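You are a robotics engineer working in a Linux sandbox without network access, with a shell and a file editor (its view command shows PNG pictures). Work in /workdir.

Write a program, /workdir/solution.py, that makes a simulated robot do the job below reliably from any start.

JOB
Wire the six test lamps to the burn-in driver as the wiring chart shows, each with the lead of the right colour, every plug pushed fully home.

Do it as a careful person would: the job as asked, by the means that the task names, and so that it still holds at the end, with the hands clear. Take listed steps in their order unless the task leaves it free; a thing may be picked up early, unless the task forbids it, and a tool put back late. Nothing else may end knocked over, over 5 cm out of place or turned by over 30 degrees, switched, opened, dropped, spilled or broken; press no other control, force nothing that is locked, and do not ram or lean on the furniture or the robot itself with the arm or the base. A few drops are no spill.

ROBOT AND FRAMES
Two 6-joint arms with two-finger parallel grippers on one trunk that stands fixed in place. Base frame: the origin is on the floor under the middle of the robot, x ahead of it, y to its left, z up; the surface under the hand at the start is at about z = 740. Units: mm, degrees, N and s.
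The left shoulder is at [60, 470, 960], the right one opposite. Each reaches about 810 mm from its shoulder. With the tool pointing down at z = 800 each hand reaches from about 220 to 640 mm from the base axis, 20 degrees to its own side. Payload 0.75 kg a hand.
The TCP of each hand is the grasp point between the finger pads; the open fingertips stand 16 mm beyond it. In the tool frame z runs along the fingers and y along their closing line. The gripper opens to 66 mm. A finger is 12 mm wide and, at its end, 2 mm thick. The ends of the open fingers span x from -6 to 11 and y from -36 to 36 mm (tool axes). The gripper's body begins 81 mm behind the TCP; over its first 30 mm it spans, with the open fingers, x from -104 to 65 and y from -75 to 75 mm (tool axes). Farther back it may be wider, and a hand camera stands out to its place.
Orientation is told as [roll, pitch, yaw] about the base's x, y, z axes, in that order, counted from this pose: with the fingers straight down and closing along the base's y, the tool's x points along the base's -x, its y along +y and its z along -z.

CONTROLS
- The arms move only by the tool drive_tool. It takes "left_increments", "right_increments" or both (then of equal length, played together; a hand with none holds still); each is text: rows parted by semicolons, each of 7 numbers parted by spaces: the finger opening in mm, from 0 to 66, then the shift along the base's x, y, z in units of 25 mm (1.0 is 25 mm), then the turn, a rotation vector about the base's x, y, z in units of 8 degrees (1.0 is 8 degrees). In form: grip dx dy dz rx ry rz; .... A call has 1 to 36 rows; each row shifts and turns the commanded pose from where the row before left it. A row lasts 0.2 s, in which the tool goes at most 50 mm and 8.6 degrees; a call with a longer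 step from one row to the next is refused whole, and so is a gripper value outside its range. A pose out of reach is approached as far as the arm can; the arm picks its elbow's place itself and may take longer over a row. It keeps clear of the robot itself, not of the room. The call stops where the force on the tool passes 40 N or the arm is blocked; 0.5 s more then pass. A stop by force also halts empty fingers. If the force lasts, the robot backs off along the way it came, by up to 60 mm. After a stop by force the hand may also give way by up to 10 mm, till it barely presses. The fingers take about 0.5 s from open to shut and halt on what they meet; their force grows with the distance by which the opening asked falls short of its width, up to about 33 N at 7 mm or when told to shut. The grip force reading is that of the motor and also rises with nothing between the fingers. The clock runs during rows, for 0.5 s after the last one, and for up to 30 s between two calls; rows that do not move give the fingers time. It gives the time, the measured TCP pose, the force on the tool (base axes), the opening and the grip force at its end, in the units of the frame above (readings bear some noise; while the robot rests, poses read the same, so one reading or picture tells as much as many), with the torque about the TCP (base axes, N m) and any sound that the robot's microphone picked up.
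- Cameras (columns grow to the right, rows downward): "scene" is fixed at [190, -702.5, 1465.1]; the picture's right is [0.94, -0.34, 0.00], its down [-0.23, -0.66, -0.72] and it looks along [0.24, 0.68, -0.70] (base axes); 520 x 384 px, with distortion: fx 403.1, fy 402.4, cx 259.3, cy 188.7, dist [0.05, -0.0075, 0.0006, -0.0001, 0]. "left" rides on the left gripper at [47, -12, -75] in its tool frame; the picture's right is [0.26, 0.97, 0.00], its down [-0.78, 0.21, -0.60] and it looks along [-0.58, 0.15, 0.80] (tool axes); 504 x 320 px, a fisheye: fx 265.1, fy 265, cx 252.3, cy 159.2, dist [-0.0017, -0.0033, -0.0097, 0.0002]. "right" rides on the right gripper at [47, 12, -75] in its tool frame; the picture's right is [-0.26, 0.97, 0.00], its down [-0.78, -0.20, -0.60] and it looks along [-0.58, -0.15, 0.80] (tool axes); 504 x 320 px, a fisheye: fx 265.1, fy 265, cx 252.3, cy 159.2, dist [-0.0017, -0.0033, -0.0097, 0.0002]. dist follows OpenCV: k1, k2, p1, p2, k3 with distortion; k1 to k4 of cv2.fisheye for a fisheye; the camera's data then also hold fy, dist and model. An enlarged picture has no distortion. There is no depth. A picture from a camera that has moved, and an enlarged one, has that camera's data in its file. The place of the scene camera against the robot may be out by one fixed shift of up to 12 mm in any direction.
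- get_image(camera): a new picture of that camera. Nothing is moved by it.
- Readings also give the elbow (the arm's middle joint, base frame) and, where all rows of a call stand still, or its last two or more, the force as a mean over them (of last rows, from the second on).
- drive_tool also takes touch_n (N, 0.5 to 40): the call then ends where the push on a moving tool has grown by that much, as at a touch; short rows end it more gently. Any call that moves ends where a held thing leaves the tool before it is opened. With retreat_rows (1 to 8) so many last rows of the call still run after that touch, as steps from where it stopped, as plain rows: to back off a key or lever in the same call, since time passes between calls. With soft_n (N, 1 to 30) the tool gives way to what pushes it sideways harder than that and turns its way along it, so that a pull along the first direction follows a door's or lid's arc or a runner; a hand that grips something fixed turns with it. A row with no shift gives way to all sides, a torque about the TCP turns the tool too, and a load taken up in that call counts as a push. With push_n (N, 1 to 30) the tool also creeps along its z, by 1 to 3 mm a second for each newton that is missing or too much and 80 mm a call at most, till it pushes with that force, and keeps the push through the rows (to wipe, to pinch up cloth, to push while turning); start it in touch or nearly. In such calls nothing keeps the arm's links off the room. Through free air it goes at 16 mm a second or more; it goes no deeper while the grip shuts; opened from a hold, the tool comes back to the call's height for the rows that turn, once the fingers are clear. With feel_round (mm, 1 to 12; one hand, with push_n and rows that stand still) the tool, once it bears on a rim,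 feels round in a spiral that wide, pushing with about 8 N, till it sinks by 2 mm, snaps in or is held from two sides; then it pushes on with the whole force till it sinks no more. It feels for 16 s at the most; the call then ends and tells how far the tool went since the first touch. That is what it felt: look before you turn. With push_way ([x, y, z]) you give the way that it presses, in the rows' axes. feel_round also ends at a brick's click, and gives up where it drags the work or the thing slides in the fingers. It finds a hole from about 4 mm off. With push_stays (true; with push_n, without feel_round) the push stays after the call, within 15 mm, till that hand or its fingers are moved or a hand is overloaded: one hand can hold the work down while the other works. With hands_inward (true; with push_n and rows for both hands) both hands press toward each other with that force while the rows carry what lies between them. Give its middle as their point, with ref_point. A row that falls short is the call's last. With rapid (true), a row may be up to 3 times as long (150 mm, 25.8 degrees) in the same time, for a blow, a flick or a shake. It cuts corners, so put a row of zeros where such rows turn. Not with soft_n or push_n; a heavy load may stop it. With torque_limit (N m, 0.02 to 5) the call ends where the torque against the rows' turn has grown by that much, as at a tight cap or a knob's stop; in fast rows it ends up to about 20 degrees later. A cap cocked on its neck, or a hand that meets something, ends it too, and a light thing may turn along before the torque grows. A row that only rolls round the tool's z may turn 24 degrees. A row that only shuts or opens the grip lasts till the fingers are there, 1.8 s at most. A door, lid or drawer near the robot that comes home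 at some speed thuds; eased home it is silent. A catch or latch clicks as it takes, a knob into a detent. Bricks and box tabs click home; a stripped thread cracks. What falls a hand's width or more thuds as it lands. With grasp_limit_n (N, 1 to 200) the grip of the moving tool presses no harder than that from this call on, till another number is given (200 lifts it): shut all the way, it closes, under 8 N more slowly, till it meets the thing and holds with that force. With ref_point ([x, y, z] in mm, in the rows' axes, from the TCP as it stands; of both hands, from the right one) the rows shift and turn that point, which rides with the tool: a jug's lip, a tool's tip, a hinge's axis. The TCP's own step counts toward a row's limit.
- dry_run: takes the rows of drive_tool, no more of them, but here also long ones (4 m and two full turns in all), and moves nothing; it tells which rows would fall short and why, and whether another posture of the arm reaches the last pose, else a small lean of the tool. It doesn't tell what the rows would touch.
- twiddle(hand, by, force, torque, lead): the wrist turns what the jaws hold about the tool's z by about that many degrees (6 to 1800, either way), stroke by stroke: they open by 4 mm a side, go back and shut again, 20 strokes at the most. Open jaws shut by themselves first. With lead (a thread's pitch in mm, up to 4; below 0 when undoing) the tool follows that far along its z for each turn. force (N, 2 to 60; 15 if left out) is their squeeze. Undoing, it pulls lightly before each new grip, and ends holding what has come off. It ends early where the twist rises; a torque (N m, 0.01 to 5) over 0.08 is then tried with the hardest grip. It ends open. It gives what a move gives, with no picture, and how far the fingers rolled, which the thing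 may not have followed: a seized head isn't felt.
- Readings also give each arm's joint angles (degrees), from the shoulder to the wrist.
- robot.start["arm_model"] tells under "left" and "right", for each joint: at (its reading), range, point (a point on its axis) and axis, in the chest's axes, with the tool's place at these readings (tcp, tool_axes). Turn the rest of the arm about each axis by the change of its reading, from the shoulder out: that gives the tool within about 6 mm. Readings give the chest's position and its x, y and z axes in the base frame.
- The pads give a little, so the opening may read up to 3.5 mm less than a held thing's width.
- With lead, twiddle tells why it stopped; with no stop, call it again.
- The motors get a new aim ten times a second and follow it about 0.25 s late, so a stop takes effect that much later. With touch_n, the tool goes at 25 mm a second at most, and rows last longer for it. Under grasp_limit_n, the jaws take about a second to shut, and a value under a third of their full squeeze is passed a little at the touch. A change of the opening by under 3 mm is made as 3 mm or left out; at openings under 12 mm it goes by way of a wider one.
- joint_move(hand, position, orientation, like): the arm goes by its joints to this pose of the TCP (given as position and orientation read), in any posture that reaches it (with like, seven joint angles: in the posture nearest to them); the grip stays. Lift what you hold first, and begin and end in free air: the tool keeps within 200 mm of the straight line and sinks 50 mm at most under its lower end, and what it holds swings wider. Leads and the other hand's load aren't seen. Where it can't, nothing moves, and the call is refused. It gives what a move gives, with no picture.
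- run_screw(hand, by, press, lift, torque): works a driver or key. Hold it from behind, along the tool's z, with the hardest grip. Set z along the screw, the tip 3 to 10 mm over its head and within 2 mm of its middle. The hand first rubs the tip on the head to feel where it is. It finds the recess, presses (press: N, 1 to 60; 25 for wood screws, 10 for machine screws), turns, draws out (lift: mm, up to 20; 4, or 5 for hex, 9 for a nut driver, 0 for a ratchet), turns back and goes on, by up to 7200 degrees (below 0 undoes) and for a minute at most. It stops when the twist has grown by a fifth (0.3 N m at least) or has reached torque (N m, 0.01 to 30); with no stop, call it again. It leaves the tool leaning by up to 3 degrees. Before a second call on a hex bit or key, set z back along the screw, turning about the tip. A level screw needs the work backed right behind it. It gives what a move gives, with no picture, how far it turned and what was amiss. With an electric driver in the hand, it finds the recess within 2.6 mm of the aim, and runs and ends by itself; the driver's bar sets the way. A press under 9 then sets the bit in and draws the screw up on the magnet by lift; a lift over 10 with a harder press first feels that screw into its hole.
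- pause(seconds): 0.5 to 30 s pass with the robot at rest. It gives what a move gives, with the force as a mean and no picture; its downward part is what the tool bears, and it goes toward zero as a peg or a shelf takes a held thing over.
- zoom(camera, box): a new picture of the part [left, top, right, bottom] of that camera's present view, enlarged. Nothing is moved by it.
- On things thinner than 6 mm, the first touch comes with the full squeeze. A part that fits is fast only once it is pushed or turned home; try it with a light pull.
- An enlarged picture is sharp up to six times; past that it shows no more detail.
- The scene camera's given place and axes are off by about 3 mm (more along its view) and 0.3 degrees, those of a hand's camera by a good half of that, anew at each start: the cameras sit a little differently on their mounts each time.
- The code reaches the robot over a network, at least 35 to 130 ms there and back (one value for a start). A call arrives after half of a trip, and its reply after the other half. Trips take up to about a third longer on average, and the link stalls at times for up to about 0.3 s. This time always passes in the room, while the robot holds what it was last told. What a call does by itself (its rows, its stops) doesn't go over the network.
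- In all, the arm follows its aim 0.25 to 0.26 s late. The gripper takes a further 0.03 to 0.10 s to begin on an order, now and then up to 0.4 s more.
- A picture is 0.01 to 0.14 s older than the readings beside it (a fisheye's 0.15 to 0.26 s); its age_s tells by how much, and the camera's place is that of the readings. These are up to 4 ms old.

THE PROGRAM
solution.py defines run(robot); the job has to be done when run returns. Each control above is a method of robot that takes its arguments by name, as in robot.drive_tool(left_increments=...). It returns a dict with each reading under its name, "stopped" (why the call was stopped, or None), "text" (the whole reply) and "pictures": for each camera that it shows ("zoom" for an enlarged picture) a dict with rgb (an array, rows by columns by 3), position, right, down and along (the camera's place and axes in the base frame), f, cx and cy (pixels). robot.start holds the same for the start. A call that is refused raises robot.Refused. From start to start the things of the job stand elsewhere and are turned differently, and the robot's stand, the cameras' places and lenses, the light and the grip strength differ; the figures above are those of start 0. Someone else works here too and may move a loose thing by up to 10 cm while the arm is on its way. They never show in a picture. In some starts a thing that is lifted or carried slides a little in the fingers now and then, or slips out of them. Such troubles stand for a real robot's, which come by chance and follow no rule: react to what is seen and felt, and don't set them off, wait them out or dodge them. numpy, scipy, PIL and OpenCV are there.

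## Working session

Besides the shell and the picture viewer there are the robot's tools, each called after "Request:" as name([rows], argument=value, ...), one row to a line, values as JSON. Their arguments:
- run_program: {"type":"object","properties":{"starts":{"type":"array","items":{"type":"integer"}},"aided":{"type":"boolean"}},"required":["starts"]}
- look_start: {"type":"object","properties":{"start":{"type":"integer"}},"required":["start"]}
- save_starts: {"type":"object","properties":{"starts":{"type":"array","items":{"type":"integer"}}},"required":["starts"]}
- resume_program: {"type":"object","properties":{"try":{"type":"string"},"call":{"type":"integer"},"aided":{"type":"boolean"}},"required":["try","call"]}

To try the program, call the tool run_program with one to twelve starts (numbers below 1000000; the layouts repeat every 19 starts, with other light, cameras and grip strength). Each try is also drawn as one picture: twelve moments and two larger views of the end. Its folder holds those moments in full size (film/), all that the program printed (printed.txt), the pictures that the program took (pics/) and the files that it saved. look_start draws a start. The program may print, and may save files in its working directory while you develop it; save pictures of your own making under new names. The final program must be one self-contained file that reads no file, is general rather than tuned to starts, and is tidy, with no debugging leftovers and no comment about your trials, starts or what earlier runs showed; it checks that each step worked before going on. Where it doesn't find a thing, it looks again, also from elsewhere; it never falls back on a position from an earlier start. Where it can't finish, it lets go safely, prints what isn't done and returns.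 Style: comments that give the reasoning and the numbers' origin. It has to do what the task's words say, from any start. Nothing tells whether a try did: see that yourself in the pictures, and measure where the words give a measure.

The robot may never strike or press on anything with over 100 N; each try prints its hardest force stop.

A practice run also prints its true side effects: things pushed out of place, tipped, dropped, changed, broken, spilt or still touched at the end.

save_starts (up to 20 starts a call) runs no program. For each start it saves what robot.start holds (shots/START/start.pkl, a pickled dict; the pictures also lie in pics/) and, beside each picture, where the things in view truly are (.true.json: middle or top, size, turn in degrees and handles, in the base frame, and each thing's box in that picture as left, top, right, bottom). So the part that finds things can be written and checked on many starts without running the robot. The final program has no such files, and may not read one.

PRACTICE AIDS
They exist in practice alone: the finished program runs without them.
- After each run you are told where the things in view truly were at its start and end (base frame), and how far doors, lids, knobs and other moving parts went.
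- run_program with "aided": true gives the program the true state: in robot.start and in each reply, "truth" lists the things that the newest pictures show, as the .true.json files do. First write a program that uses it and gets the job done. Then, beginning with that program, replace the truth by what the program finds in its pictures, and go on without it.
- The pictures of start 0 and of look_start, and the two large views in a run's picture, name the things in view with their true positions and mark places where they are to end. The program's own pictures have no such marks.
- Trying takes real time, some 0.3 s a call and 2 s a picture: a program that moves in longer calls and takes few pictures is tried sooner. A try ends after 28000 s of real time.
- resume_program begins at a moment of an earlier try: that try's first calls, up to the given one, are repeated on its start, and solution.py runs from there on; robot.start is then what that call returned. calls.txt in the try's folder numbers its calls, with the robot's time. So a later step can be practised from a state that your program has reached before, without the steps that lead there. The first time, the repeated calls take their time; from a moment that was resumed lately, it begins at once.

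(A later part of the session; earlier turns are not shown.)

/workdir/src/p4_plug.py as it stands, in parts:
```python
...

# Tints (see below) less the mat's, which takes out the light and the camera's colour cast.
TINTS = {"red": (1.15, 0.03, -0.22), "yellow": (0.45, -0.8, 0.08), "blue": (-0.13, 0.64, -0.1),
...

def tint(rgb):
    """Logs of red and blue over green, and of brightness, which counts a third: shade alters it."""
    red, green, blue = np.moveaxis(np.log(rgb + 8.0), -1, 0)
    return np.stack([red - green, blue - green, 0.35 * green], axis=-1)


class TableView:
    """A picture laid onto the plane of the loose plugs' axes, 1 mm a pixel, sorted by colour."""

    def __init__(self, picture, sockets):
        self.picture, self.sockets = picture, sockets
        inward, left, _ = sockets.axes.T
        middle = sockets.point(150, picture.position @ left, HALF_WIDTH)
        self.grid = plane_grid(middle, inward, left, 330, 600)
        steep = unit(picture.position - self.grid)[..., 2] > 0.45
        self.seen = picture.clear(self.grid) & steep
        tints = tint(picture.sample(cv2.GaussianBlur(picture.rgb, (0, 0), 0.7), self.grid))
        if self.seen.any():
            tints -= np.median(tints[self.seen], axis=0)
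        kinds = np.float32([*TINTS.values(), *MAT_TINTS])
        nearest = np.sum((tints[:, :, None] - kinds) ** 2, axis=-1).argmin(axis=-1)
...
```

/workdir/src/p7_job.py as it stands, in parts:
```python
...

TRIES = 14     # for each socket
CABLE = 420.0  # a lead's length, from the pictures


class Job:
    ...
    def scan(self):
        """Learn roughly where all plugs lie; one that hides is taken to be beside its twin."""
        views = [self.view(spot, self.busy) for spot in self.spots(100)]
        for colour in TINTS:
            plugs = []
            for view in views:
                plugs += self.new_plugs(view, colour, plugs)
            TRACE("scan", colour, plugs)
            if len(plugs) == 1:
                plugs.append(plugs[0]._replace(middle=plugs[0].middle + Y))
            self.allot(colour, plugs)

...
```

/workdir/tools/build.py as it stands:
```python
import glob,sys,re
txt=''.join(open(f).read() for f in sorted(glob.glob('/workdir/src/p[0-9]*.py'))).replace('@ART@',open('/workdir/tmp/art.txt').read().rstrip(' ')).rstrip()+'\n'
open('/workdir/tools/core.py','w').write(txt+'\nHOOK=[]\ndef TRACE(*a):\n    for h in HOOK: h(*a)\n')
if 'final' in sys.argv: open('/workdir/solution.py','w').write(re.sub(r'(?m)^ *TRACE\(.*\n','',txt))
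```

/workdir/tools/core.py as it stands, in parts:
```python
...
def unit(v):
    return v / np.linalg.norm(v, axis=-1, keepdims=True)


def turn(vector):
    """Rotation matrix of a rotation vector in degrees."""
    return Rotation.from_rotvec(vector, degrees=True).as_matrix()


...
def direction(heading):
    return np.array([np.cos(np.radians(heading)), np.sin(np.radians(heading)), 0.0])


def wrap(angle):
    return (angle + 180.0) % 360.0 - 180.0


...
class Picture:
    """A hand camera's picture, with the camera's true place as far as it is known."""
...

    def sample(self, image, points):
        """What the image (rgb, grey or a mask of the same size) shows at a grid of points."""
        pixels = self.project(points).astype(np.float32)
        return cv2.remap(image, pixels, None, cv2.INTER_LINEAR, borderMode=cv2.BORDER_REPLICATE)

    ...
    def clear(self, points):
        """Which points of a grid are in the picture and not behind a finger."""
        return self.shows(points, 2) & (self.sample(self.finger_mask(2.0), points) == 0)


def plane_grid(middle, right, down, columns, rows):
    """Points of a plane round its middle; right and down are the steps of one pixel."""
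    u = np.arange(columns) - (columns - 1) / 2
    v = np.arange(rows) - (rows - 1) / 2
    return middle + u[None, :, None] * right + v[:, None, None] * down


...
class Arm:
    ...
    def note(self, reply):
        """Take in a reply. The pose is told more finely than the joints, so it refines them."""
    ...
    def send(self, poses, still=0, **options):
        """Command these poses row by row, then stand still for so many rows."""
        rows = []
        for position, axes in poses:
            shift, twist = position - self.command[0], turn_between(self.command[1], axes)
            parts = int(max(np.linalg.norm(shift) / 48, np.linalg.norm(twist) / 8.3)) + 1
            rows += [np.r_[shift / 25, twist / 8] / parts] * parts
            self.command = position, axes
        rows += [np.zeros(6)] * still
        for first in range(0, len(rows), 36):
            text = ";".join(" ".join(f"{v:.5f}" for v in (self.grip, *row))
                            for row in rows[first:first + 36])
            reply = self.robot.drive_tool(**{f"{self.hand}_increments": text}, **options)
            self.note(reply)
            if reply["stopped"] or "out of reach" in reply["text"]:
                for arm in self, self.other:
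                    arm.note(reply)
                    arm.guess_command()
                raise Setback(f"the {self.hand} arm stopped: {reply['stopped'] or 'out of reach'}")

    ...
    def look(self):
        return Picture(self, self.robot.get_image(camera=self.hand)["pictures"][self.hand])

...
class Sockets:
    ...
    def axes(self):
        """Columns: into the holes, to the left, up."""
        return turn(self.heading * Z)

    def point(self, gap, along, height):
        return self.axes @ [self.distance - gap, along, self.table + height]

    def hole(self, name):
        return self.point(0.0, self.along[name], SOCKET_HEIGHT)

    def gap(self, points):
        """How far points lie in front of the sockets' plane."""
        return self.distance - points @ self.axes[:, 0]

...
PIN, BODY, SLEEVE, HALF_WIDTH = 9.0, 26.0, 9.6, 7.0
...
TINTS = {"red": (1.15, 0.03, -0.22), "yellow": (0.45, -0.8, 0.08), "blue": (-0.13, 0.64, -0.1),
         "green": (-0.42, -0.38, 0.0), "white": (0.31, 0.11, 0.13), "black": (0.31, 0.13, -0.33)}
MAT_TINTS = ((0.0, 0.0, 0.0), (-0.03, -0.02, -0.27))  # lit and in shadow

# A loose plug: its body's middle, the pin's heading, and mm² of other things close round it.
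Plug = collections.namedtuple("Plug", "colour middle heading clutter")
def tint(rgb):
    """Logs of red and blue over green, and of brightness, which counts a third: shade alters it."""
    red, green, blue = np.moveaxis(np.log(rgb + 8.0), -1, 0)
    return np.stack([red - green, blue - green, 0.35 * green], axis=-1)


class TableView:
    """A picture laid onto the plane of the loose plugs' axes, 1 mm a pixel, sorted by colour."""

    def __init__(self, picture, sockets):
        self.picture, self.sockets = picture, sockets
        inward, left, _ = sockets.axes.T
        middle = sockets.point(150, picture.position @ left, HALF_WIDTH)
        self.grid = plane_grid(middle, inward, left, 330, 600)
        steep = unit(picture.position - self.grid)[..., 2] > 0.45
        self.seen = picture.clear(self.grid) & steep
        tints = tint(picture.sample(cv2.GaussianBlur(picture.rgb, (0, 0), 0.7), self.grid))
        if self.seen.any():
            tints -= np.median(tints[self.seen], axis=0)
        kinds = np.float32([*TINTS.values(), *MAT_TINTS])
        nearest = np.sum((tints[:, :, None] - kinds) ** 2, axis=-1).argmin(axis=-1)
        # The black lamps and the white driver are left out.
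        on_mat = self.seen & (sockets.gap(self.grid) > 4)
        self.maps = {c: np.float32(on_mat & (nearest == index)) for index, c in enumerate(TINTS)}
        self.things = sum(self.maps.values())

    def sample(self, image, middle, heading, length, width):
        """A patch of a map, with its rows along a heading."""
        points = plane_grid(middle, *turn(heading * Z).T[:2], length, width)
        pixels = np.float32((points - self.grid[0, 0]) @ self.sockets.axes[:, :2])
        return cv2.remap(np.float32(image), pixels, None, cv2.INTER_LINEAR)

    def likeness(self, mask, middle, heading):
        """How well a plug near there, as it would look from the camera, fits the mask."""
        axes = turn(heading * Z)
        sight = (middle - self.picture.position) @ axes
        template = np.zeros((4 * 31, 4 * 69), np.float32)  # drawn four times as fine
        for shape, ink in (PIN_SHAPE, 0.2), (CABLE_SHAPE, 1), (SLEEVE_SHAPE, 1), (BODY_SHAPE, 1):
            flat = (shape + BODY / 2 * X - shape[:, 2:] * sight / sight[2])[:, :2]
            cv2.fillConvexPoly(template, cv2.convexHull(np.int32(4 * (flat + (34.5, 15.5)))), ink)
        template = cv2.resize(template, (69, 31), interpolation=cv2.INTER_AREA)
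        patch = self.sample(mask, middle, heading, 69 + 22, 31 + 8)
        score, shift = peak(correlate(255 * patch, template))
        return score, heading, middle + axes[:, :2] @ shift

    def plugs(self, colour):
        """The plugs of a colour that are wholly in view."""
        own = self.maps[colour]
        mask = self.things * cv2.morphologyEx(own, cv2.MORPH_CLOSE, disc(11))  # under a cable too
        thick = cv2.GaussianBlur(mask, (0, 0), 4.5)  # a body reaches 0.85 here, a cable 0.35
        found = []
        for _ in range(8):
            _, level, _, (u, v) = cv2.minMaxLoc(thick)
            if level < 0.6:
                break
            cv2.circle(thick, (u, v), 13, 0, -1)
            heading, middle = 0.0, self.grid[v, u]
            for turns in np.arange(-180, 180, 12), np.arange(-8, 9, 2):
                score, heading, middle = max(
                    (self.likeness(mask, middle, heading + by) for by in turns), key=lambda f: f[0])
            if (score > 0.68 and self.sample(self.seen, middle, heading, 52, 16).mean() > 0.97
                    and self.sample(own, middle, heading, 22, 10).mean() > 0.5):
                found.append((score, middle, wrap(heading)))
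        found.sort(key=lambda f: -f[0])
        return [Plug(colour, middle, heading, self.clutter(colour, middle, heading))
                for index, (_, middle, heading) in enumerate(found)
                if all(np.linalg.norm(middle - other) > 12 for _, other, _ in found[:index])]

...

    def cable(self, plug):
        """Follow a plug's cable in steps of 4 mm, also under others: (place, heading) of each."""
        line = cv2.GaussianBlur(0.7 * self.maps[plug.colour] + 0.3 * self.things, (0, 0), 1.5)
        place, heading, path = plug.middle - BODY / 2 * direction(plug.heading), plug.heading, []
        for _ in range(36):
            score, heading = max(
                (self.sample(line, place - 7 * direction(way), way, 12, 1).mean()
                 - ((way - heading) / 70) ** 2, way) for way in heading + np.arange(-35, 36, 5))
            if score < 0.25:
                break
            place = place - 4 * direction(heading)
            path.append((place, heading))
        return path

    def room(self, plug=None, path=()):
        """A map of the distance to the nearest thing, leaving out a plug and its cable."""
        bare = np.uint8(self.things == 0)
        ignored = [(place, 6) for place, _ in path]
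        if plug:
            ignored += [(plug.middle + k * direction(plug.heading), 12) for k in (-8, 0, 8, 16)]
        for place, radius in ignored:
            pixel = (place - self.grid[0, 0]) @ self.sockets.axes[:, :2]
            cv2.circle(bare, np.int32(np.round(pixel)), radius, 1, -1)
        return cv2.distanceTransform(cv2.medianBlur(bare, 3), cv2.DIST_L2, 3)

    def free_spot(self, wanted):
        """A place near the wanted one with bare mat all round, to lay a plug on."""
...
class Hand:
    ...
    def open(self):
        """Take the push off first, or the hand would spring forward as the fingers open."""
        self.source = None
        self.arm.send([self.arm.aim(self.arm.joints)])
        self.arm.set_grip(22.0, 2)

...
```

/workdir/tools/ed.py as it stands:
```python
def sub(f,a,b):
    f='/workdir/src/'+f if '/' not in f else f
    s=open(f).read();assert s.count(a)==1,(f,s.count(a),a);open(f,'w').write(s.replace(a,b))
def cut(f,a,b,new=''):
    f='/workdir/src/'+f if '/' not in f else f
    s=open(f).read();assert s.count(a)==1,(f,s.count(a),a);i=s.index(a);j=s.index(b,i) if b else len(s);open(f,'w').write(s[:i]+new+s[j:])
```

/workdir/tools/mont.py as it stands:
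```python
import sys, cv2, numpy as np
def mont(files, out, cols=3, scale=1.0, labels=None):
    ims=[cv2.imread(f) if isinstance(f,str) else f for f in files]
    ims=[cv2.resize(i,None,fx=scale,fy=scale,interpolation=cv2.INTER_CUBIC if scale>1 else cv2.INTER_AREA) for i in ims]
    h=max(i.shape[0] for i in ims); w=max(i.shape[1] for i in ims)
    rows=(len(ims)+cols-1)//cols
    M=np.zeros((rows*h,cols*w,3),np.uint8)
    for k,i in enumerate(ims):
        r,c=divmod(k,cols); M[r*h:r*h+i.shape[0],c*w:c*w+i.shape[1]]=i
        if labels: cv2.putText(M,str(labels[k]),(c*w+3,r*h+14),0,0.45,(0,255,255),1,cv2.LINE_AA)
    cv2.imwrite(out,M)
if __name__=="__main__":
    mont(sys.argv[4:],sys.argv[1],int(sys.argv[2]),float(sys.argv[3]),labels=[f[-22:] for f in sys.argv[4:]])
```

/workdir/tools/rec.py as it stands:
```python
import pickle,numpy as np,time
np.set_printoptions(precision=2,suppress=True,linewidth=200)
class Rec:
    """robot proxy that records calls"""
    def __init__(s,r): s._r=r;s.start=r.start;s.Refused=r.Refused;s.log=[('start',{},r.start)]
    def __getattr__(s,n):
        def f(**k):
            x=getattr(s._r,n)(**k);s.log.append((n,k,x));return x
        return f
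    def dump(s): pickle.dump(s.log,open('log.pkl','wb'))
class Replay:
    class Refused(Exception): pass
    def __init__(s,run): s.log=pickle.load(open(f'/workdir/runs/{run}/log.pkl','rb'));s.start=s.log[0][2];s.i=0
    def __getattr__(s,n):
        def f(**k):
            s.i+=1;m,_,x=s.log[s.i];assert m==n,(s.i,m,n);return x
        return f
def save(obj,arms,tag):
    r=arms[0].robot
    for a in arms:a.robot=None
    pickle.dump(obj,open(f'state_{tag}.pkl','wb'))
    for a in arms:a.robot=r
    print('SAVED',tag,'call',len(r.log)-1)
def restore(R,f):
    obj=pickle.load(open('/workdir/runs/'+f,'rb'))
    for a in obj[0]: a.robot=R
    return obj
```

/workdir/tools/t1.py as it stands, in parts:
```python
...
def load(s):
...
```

```bash
cd /workdir && rm -rf tmp/src_v2 && cp -r src tmp/src_v2 && python3 - <<'E'
import sys; sys.path.insert(0,'tools')
from ed import *
f='p4_plug.py'
cut(f,'class TableView:','    def sample(self','''class TableView:
    """Pictures laid onto the plane of the loose plugs' axes, 1 mm a pixel, sorted by colour."""

    def __init__(self, pictures, sockets):
        self.pictures, self.sockets = pictures, sockets
        inward, left, _ = sockets.axes.T
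        along = [picture.position @ left for picture in pictures]
        middle = sockets.point(MAT / 2, np.mean(along), HALF_WIDTH)
        self.grid = plane_grid(middle, inward, left, MAT, int(np.ptp(along)) + 600)
        kinds = np.float32([*TINTS.values(), *MAT_TINTS])
        kind, steepest = np.full(self.grid.shape[:2], -1), 0.45
        for picture in pictures:  # each spot is taken from the one that looks down on it most
            steep = unit(picture.position - self.grid)[..., 2] * picture.clear(self.grid)
            better, steepest = steep > steepest, np.maximum(steep, steepest)
            if better.any():
                tints = tint(picture.sample(cv2.GaussianBlur(picture.rgb, (0, 0), 0.7), self.grid))
                tints = tints[better] - np.median(tints[steep > 0.45], axis=0)
                kind[better] = np.sum((tints[:, None] - kinds) ** 2, axis=-1).argmin(axis=-1)
        self.seen = kind >= 0
        kind[sockets.gap(self.grid) < 4] = -1  # the black lamps and the white driver
        self.maps = {colour: np.float32(kind == index) for index, colour in enumerate(TINTS)}
        self.things = sum(self.maps.values())

    def eye(self, place):
        """From where a place was seen."""
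        return min((p.position for p in self.pictures), key=lambda eye: np.linalg.norm(eye - place))

''')
sub(f,'sight = (middle - self.picture.position) @ axes','sight = (middle - self.eye(middle)) @ axes')
sub(f,'''self.sample(self.seen, middle, heading, 52, 16).mean() > 0.97''','''self.sample(~self.seen, middle, heading, 52, 16).mean() < 0.03''')
sub(f,'''MAT_TINTS = ((0.0, 0.0, 0.0), (-0.03, -0.02, -0.27))  # lit and in shadow
''','''MAT_TINTS = ((0.0, 0.0, 0.0), (-0.03, -0.02, -0.27))  # lit and in shadow
MAT, CABLE = 324, 440  # the mat's depth in front of the sockets and a cable's length, as pictured
''')
cut(f,'    def cable(self, plug):','    def room(self','''    def cable(self, plug):
        """Follow a cable from its plug to past its middle: (place, heading) for every 4 mm."""
        line = cv2.GaussianBlur(0.7 * self.maps[plug.colour] + 0.3 * self.things, (0, 0), 1.5)
        place, heading, path = plug.middle - BODY / 2 * direction(plug.heading), plug.heading, []
        while 4 * len(path) < 0.6 * CABLE:
            score, heading = max(
                (self.sample(line, place - 7 * direction(way), way, 12, 1).mean()
                 - ((way - heading) / 70) ** 2, way) for way in heading + np.arange(-35, 36, 5))
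            if score < 0.2:
                break
            place = place - 4 * direction(heading)
            path.append((place, heading))
        return path

    def covers(self, plug):
        """Where another colour breaks a plug's cable, so lies on top: {step: that colour}."""
        found = {}
        for step, (place, heading) in enumerate(self.cable(plug)):
            if self.sample(self.maps[plug.colour], place, heading, 4, 7).sum(axis=0).min() < 0.5:
                area, colour = max((self.sample(mask, place, heading, 13, 13).sum(), colour)
                                   for colour, mask in self.maps.items() if colour != plug.colour)
                if area > 25:
                    found[step] = colour
        return found

''')
E
python3 tools/build.py; cat > tools/t11.py <<'E'
import sys; sys.path.insert(0,'/workdir/tools')
from core import *
from rec import *
from mont import mont
C=dict(red=(0,0,255),yellow=(0,230,255),blue=(255,80,0),green=(0,200,0),white=(255,255,255),black=(0,0,0))
ims=[];L=[]
for s in map(int,sys.argv[1:]):
    O=pickle.load(open(f'/workdir/runs/026_start{s}/over.pkl','rb'));out=[];t=time.time()
    for k in (0,4):
        V=TableView([o[0] for o in O[k:k+4]],O[k][1]);im=np.full((*V.seen.shape,3),60,np.uint8);im[V.seen]=120
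        for c in C: im[V.maps[c]>0]=C[c]
        px=lambda p:np.int32(np.round((p-V.grid[0,0])@V.sockets.axes[:,:2]))
        for c in C:
            for p in V.plugs(c):
                path=V.cable(p);cov=V.covers(p)
                if p.middle[1]*(1-k/2)>-60: out.append('%s%s%d:n%d%s'%('LR'[k//4],c[:3],p.middle[1],len(path),''.join(' <%s%d'%(v[:3],i) for i,v in cov.items() if i-1 not in cov)))
                for i,(q,_) in enumerate(path): cv2.circle(im,px(q),5*(i in cov),(255,0,255),1)
        ims.append(np.ascontiguousarray(im[150:-150].transpose(1,0,2)[::-1,::-1]));L.append(s)
    print(s,'%.1fs'%(time.time()-t),' | '.join(out))
mont(ims[:9],'/workdir/tmp/m.png',3,1.0,L)
E
python3 tools/t11.py 3 5 9 12 1 0 4 6 10 13 14 15
```

```text
3 2.9s Lred122:n63 | Lred181:n63 | Lyel245:n46 | Lyel300:n52 | Lblu53:n25 | Lblu-6:n63 <gre35 | Lgre-44:n63 <blu43 | Rblu-1:n63 <gre34 | Rblu58:n63 | Rgre-40:n63 <blu43 | Rgre-100:n63 <blu61 | Rwhi-399:n63 | Rwhi-338:n63 | Rbla-189:n14 | Rbla-282:n3
5 2.8s Lred134:n50 <yel40 | Lred87:n46 | Lyel260:n63 | Lyel201:n63 <red31 | Lblu-22:n63 <gre40 | Lblu28:n63 | Rblu-27:n19 | Rblu24:n63 | Rgre-98:n63 <blu41 | Rgre-154:n63 <blu62 | Rwhi-348:n63 | Rwhi-407:n63 | Rbla-209:n3 | Rbla-269:n2
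9 2.7s Lred131:n63 | Lred60:n63 | Lyel309:n63 | Lyel254:n63 | Lblu-31:n63 | Lblu25:n25 | Rblu40:n63 | Rblu-16:n63 | Rgre-148:n51 | Rgre-90:n46 | Rwhi-412:n63 | Rwhi-352:n63 | Rbla-256:n6 | Rbla-228:n3
12 2.8s Lred156:n47 | Lred103:n22 | Lyel234:n63 | Lyel294:n63 | Lblu31:n63 <red50 | Lblu-28:n63 <red55 | Rblu51:n63 <red50 | Rblu-7:n59 <red55 | Rgre-115:n63 | Rgre-54:n29 | Rwhi-378:n51 | Rwhi-327:n48 <bla39 | Rbla-603:n20
1 2.9s Lred136:n63 <blu14 | Lred79:n63 <blu27 | Lyel196:n63 | Lyel245:n63 | Lblu-17:n63 | Lblu38:n63 <red16 | Rblu28:n63 <red16 | Rblu-26:n63 | Rgre-118:n63 | Rgre-178:n63 | Rwhi-331:n63 | Rwhi-392:n63 | Rbla-216:n6 | Rbla-274:n3
0 2.8s Lred91:n63 <yel55 | Lred146:n63 <yel51 | Lyel256:n54 | Lyel194:n46 <red5 | Lblu-15:n63 | Lblu44:n63 | Rblu-9:n63 | Rblu50:n63 | Rgre-97:n63 | Rgre-158:n63 | Rwhi-310:n43 | Rwhi-369:n45 | Rbla-216:n14 | Rbla-266:n45
4 2.7s Lred99:n63 | Lred159:n63 <yel33 | Lyel224:n63 <red13 <red33 <red57 | Lyel271:n63 <red48 | Lblu-30:n46 | Lblu12:n44 | Rblu25:n44 | Rblu-17:n13 | Rgre-129:n63 | Rgre-69:n63 | Rwhi-368:n63 | Rwhi-319:n63 | Rbla-183:n3 | Rbla-240:n4
6 2.8s Lred121:n24 | Lred172:n63 | Lyel218:n63 | Lyel279:n63 | Lblu1:n21 | Lblu49:n63 <red14 <red31 | Rblu0:n63 <red36 | Rblu47:n29 <red14 | Rgre-138:n63 | Rgre-78:n14 | Rwhi-361:n63 | Rwhi-421:n63 | Rbla-142:n61 <gre8 | Rbla-200:n3
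10 2.9s Lred111:n63 <blu40 <blu47 | Lred165:n63 <blu57 | Lyel260:n63 | Lyel315:n63 | Lblu-8:n63 | Lblu41:n63 | Rblu-17:n63 | Rblu33:n63 | Rgre-137:n63 | Rgre-77:n63 | Rwhi-368:n63 | Rwhi-310:n63 | Rbla-323:n2 | Rbla-264:n2 | Rbla-619:n19
13 2.8s Lred149:n63 <yel19 | Lred93:n63 <yel38 | Lyel257:n44 | Lyel200:n48 | Lblu46:n63 | Lblu-13:n63 | Rblu44:n63 | Rblu-14:n63 | Rgre-141:n63 | Rgre-81:n63 | Rwhi-315:n46 | Rwhi-362:n56 | Rbla-239:n12 | Rbla-295:n4
14 2.8s Lred155:n63 | Lred98:n24 | Lyel233:n43 | Lyel288:n50 | Lblu-1:n63 | Lblu57:n63 | Lgre-51:n63 | Rblu4:n63 | Rgre-104:n63 | Rgre-45:n63 | Rwhi-317:n63 | Rwhi-377:n63 | Rbla-236:n3 | Rbla-177:n2
15 2.7s Lred113:n63 | Lred173:n63 | Lyel195:n40 | Lyel252:n45 | Lblu42:n48 | Lblu0:n49 | Lgre-11:n63 | Rblu39:n47 | Rblu-2:n49 | Rgre-15:n63 | Rgre-75:n63 | Rwhi-292:n63 | Rwhi-352:n63 | Rbla-124:n4 | Rbla-182:n7
```

View /workdir/tmp/m.png

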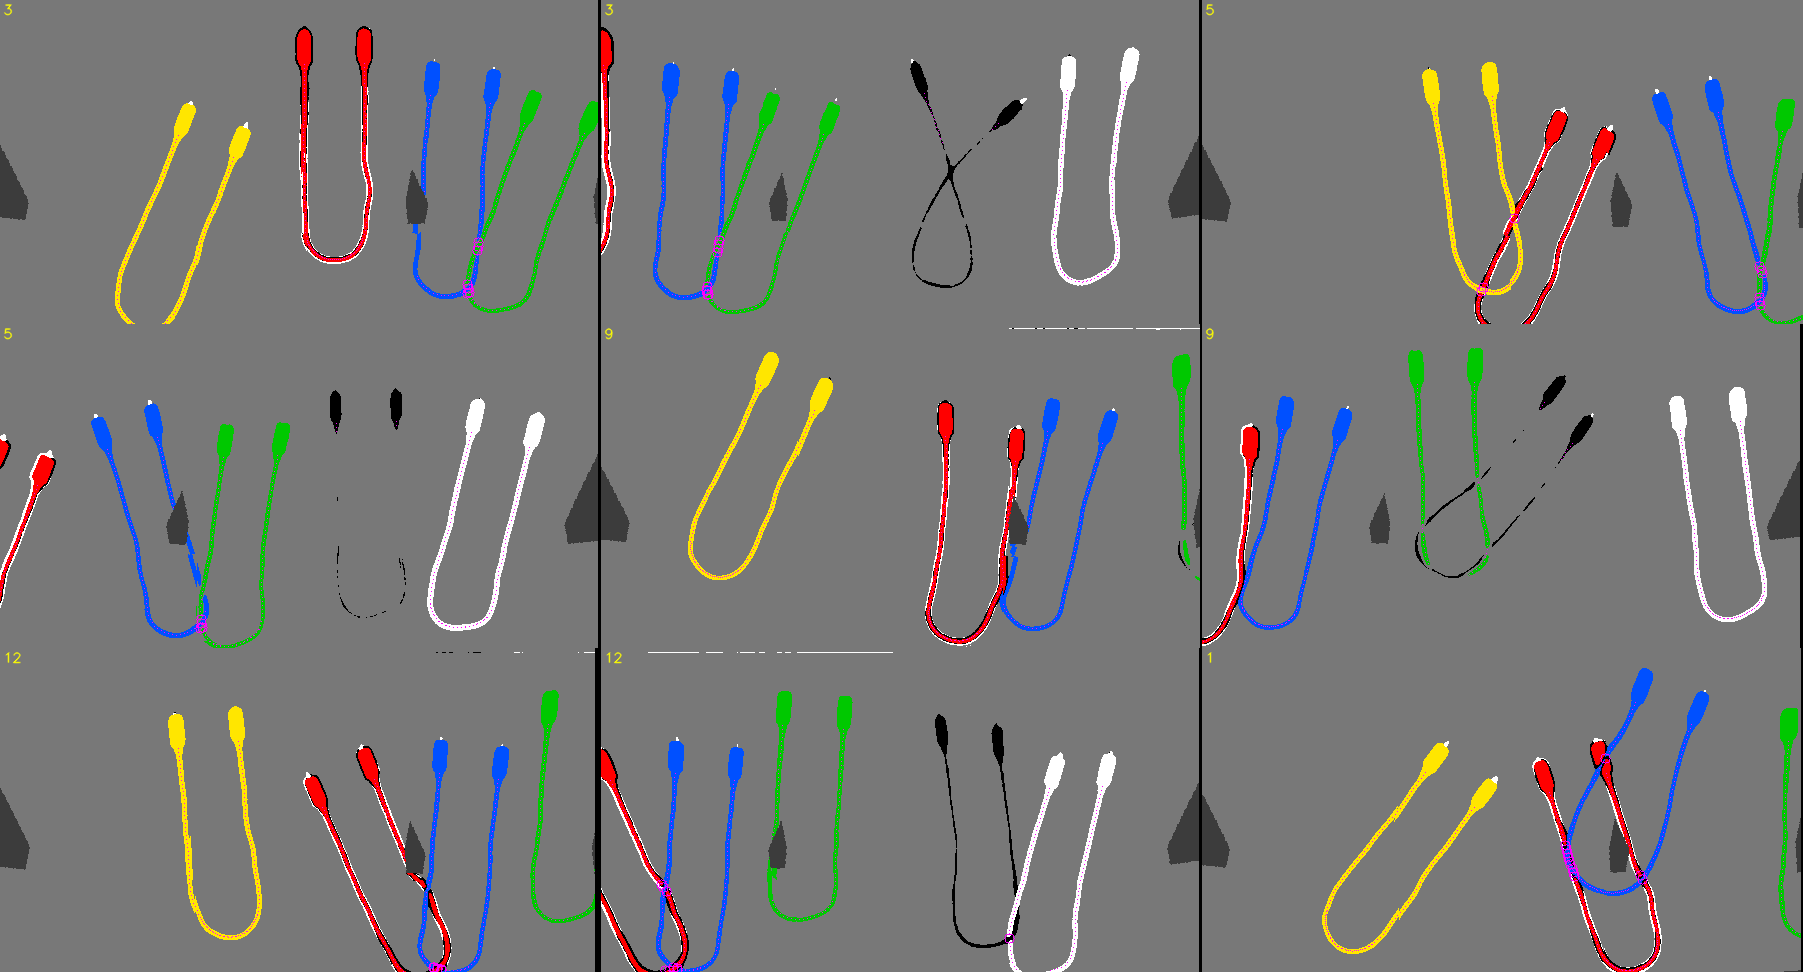

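```bash
cd /workdir && python3 - <<'E'
import sys; sys.path.insert(0,'tools')
from ed import *
import numpy as np
f='p4_plug.py'
T={"red": (1.15, 0.03, -0.22), "yellow": (0.45, -0.8, 0.08), "blue": (-0.13, 0.64, -0.1),"green": (-0.42, -0.38, 0.0), "white": (0.31, 0.11, 0.13), "black": (0.31, 0.13, -0.33)}
for c,(a,b,g) in T.items(): print(c,np.round(np.exp(np.array([a,0,b])+g/.35),2))
cut(f,'# Tints (see below)','MAT, CABLE','''# Each lead's red, green and blue over the mat's, which takes out the light and the colour cast.
COLOURS = {"red": (1.68, 0.53, 0.55), "yellow": (1.97, 1.26, 0.56), "blue": (0.66, 0.75, 1.43),
           "green": (0.66, 1.0, 0.68), "white": (1.98, 1.45, 1.62), "black": (0.53, 0.39, 0.44)}
''')
cut(f,'def tint(rgb):','class TableView','''def tint(rgb):
    """Logs of red and blue over green, and of brightness, which counts a third: shade alters it."""
    red, green, blue = np.moveaxis(np.log(np.float32(rgb)), -1, 0)
    return np.stack([red - green, blue - green, 0.35 * green], axis=-1)


def sort_colours(rgb, on_mat):
    """Each pixel's index in COLOURS, or -1 for mat. In thin things and at edges the two blend."""
    filled = np.where(on_mat[..., None], rgb, np.median(rgb[on_mat], axis=0))
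    mat = cv2.medianBlur(np.uint8(filled), 71)
    kinds = [(index if share > 0.5 else -1, 1 + share * (np.array(colour) - 1))
             for index, colour in enumerate(COLOURS.values()) for share in (0.3, 0.6, 1.0)]
    kinds += [(-1, light ** np.array([1.04, 1.0, 1.03])) for light in (1.0, 0.8, 0.6, 0.45)]
    indices, shades = zip(*kinds)
    known = tint(shades)
    nearness = tint((rgb + 8) / (mat + 8.0)) @ known.T - np.sum(known ** 2, axis=1) / 2
    return np.array(indices)[nearness.argmax(axis=-1)]


''')
cut(f,'        kinds = np.float32([*TINTS','        self.things =','''        kind, steepest = np.full(self.grid.shape[:2], -1), 0.45
        for picture in pictures:  # each spot is taken from the one that looks down on it most
            steep = unit(picture.position - self.grid)[..., 2] * picture.clear(self.grid)
            if np.any(steep > steepest):
                rgb = picture.sample(cv2.GaussianBlur(picture.rgb, (0, 0), 0.7), self.grid)
                kind = np.where(steep > steepest, sort_colours(rgb, steep > 0.45), kind)
            steepest = np.maximum(steep, steepest)
        self.seen = steepest > 0.45
        kind[sockets.gap(self.grid) < 4] = -1  # the black lamps and the white driver
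        self.maps = {colour: np.float32(kind == index) for index, colour in enumerate(COLOURS)}
''')
sub(f,'''line = cv2.GaussianBlur(0.7 * self.maps[plug.colour] + 0.3 * self.things, (0, 0), 1.5)''','''maybe = self.things + ~self.seen  # it may go on under another cable, or behind a finger
        line = cv2.GaussianBlur(0.75 * self.maps[plug.colour] + 0.25 * maybe, (0, 0), 1.5)''')
sub('p7_job.py','in TINTS','in COLOURS')
sub('p7_job.py','''TRIES = 14     # for each socket
CABLE = 420.0  # a lead's length, from the pictures
''','''TRIES = 14  # for each socket
''')
E
python3 tools/build.py; sed -i 's/im\[V.seen\]=120/im[V.seen]=140/' tools/t11.py; python3 tools/t11.py 5 9 12 1 4 3 0 6 10 13 14 15 | sed -E 's/[LR][a-z]+-?[0-9]+:n66( \||$)//g; s/  +/ /g'
```

```text
red [1.68 0.53 0.55]
yellow [1.97 1.26 0.56]
blue [0.66 0.75 1.43]
green [0.66 1.   0.68]
white [1.98 1.45 1.62]
black [0.53 0.39 0.44]
5 2.9s Lred134:n50 <yel40 | Lred87:n46 | Lyel202:n66 <red31 | Lblu-22:n66 <gre40 | Rblu-27:n66 <gre39 | Rgre-98:n66 <blu41 | Rgre-154:n66 <blu62 | 
9 2.7s Rgre-148:n51 <bla24 <bla42 | Rgre-90:n46 <bla36 | Rbla-228:n66 <gre25
12 2.9s Lred156:n47 | Lred103:n54 <blu31 | Lblu31:n66 <red51 | Lblu-28:n66 <red55 | Rblu51:n66 <red50 | Rblu-7:n56 <red55 | Rwhi-378:n50 | Rwhi-327:n48 <bla39 | Rbla-269:n53 <whi35 <whi52
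1 2.8s Lred137:n66 <blu15 | Lred79:n66 <blu28 | Lblu38:n66 <red16 | Rblu28:n66 <red16 | 
4 2.8s Lred159:n66 <yel33 | Lyel224:n66 <red13 <red33 <red57 | Lyel271:n66 <red48 | Lblu-30:n46 | Lblu13:n44 | Rblu25:n44 | Rblu-17:n46 | 
3 2.9s Lyel245:n46 | Lyel300:n52 | Lblu-6:n66 <gre35 | Lgre-44:n66 <blu44 | Rblu-1:n66 <gre34 | Rgre-100:n66 <blu62 | Rgre-40:n66 <blu43 | 
0 2.9s Lred90:n66 <yel55 | Lred146:n66 <yel51 | Lyel256:n54 | Lyel194:n46 <red5 | Rwhi-310:n43 | Rwhi-369:n45 | Rbla-265:n46 | Rbla-216:n44 | Rbla-205:n45
6 3.0s Lred121:n34 | Lblu49:n66 <red14 <red31 | Lblu1:n66 <red21 <red37 | Rblu47:n66 <red14 | Rblu0:n66 <red36 | 
10 2.8s Lred112:n66 <blu41 <blu48 | Lred166:n66 <blu57 <blu64 | Rbla-324:n66 <whi12
13 2.8s Lred93:n66 <yel39 | Lred149:n66 <yel19 | Lyel257:n44 | Lyel200:n48 | Rwhi-314:n46 | Rwhi-362:n56 | Rbla-295:n66 <whi31 | 
14 2.9s Lyel233:n43 | Lyel288:n50 | 
15 2.9s Lyel195:n40 | Lyel252:n46 | Lblu42:n48 | Lblu0:n50 | Rblu39:n48 | Rblu-2:n49 | 
```

View /workdir/tmp/m.png

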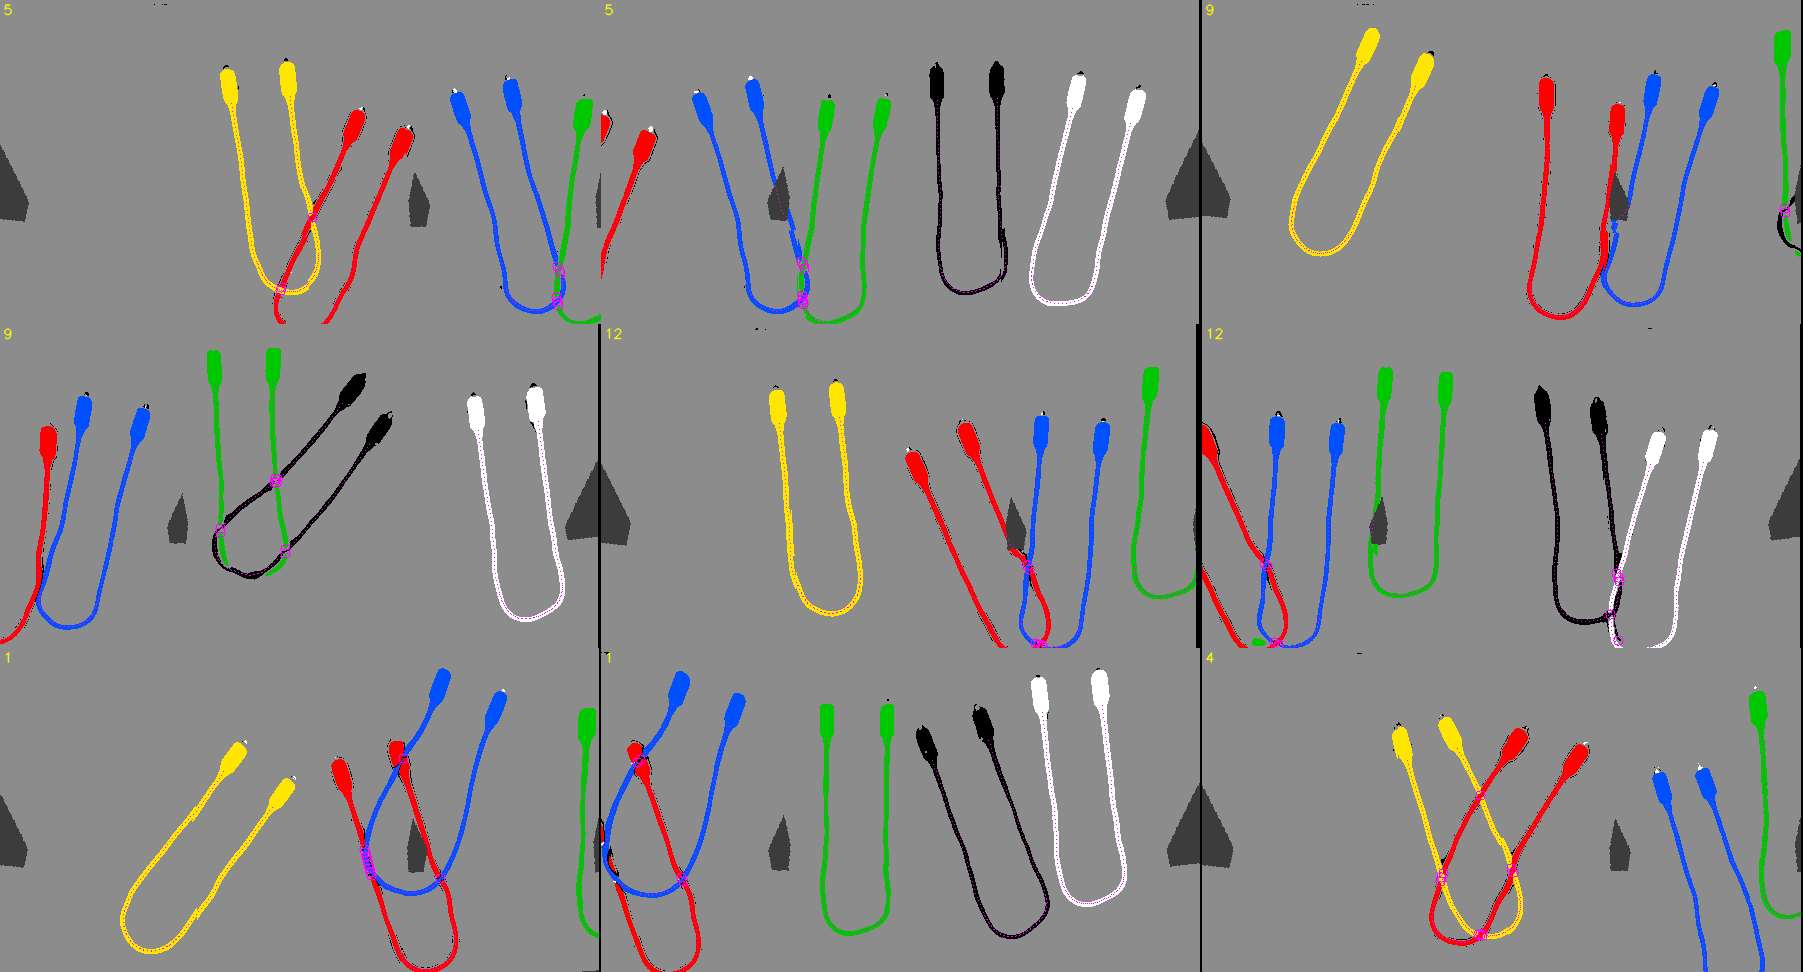

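```bash
cd /workdir && python3 - <<'E'
import glob
txt=''.join(open(f).read() for f in sorted(glob.glob('/workdir/tmp/src_v2/p[0-9]*.py'))).replace('@ART@',open('/workdir/tmp/art.txt').read().rstrip(' '))
open('/workdir/tools/core_v2.py','w').write(txt)
E
cat > tools/t12.py <<'E'
import sys,glob; sys.path.insert(0,'/workdir/tools')
from core import *
import core_v2
from rec import *
from mont import mont
D=[];ims=[];L=[];cnt=collections.Counter()
for s in map(int,sys.argv[2:]):
    R=Replay(f'025_start{s}');f=min(glob.glob(f'/workdir/runs/025_start{s}/state_*.pkl'),key=lambda f:int(f.split('_')[-1][:-4]));arms,job=pickle.load(open(f,'rb'))
    for i,(n,k,x) in enumerate(R.log):
        if n=='drive_tool':
            for a in arms:a.note(x)
        if n=='get_image' and i>66 and i%2:
            h=job.hands[k['camera']=='right'];P=Picture(h.arm,x['pictures'][k['camera']]);S=h.sockets
            ref='1' if h.arm.side>0 else '6';y0=50 if ref=='1' else -150
            T=[(t['name'].split()[0],S.hole(ref)+S.axes@(np.array(t['centre'])-[530,y0,785])) for t in x['truth'] if t['name'].endswith('plug')]
            A=core_v2.TableView(P,S);B=TableView([P],S)
            for c in COLOURS:
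                a,b=A.plugs(c),B.plugs(c)
                def real(p):
                    d=[(np.linalg.norm(np.cross(unit(p.middle-P.position),w-P.position)),w[2]) for cc,w in T if cc==c];m=min(d,default=(99,0))
                    return 'false' if m[0]>14 else 'seated' if m[1]>765 else 'true'
                for tag,u,v in ('old',a,b),('new',b,a):
                    for p in u:
                        m=[q for q in v if np.linalg.norm(q.middle-p.middle)<10]
                        cnt[(tag if not m else 'both',real(p))]+=1 if not m else .5
                        if m and tag=='new' and real(p)=='true': D.append([list(COLOURS).index(c),*((p.middle-m[0].middle)@turn(p.heading*Z))[:2],wrap(p.heading-m[0].heading),p.clutter,m[0].clutter])
                        if (tag=='new' and real(p)=='false') or (tag=='old' and not m and real(p)=='true'):
                            ims.append(np.uint8(P.sample(P.rgb,plane_grid(p.middle,-.7*Y,-.7*X,130,130)))[...,::-1].copy());L.append(f'{tag[0]} {s}:{i} {c[:3]}')
print(sorted(cnt.items()));D=np.array(D)
for c in range(6): d=D[D[:,0]==c];print(list(COLOURS)[c],len(d),np.median(d[:,1:4],0),np.percentile(abs(d[:,1:4]),95,0),'clutter when old 0:',np.percentile(d[d[:,5]==0,4],[90,99]))
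mont(ims[:48],sys.argv[1],12,1.0,L)
E
(python3 tools/t12.py tmp/a.png 0 5 6 7 8 > tmp/a.txt &  python3 tools/t12.py tmp/b.png 2 9 10 11 12 > tmp/b.txt; wait); cat tmp/a.txt tmp/b.txt; python3 -c "
import cv2,numpy as np;cv2.imwrite('tmp/m.png',np.vstack([cv2.imread('tmp/a.png'),cv2.imread('tmp/b.png')]))"
```

```text
[(('both', 'false'), 55.0), (('both', 'true'), 278.0), (('new', 'false'), 7), (('new', 'true'), 2), (('old', 'false'), 8), (('old', 'true'), 2)]
red 55 [ 0.22 -0.    0.  ] [0.59 0.61 2.  ] clutter when old 0: [0.08 2.39]
yellow 64 [ 0.1 -0.   0. ] [0.44 0.29 1.7 ] clutter when old 0: [ 0.36 10.13]
blue 52 [ 0.01 -0.04  0.  ] [0.28 0.26 0.9 ] clutter when old 0: [ 1.47 10.83]
green 50 [0.05 0.   0.  ] [0.54 0.33 2.  ] clutter when old 0: [ 0.41 31.1 ]
white 52 [ 0.05 -0.05  0.  ] [0.78 1.89 4.  ] clutter when old 0: [ 2.09 34.14]
black 5 [-0.63  0.15  0.  ] [1.36 0.5  2.  ] clutter when old 0: [2.39 2.93]
[(('both', 'false'), 57.0), (('both', 'true'), 227.0), (('new', 'false'), 9), (('new', 'true'), 4), (('old', 'false'), 4), (('old', 'true'), 1)]
red 43 [ 0.22 -0.01  0.  ] [0.71 0.37 2.  ] clutter when old 0: [0.   0.86]
yellow 43 [ 0.16 -0.01  0.  ] [0.47 0.24 2.  ] clutter when old 0: [0.36 0.48]
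blue 35 [ 0.05 -0.02  0.  ] [0.28 0.27 2.  ] clutter when old 0: [5.5  9.32]
green 43 [ 0.01 -0.    0.  ] [0.45 0.22 1.8 ] clutter when old 0: [ 3.41 19.69]
white 61 [ 0.03 -0.06  0.  ] [1.13 1.79 4.  ] clutter when old 0: [ 0.28 31.05]
black 2 [-0.75  0.07  1.  ] [0.82 0.17 1.9 ] clutter when old 0: [0. 0.]
```

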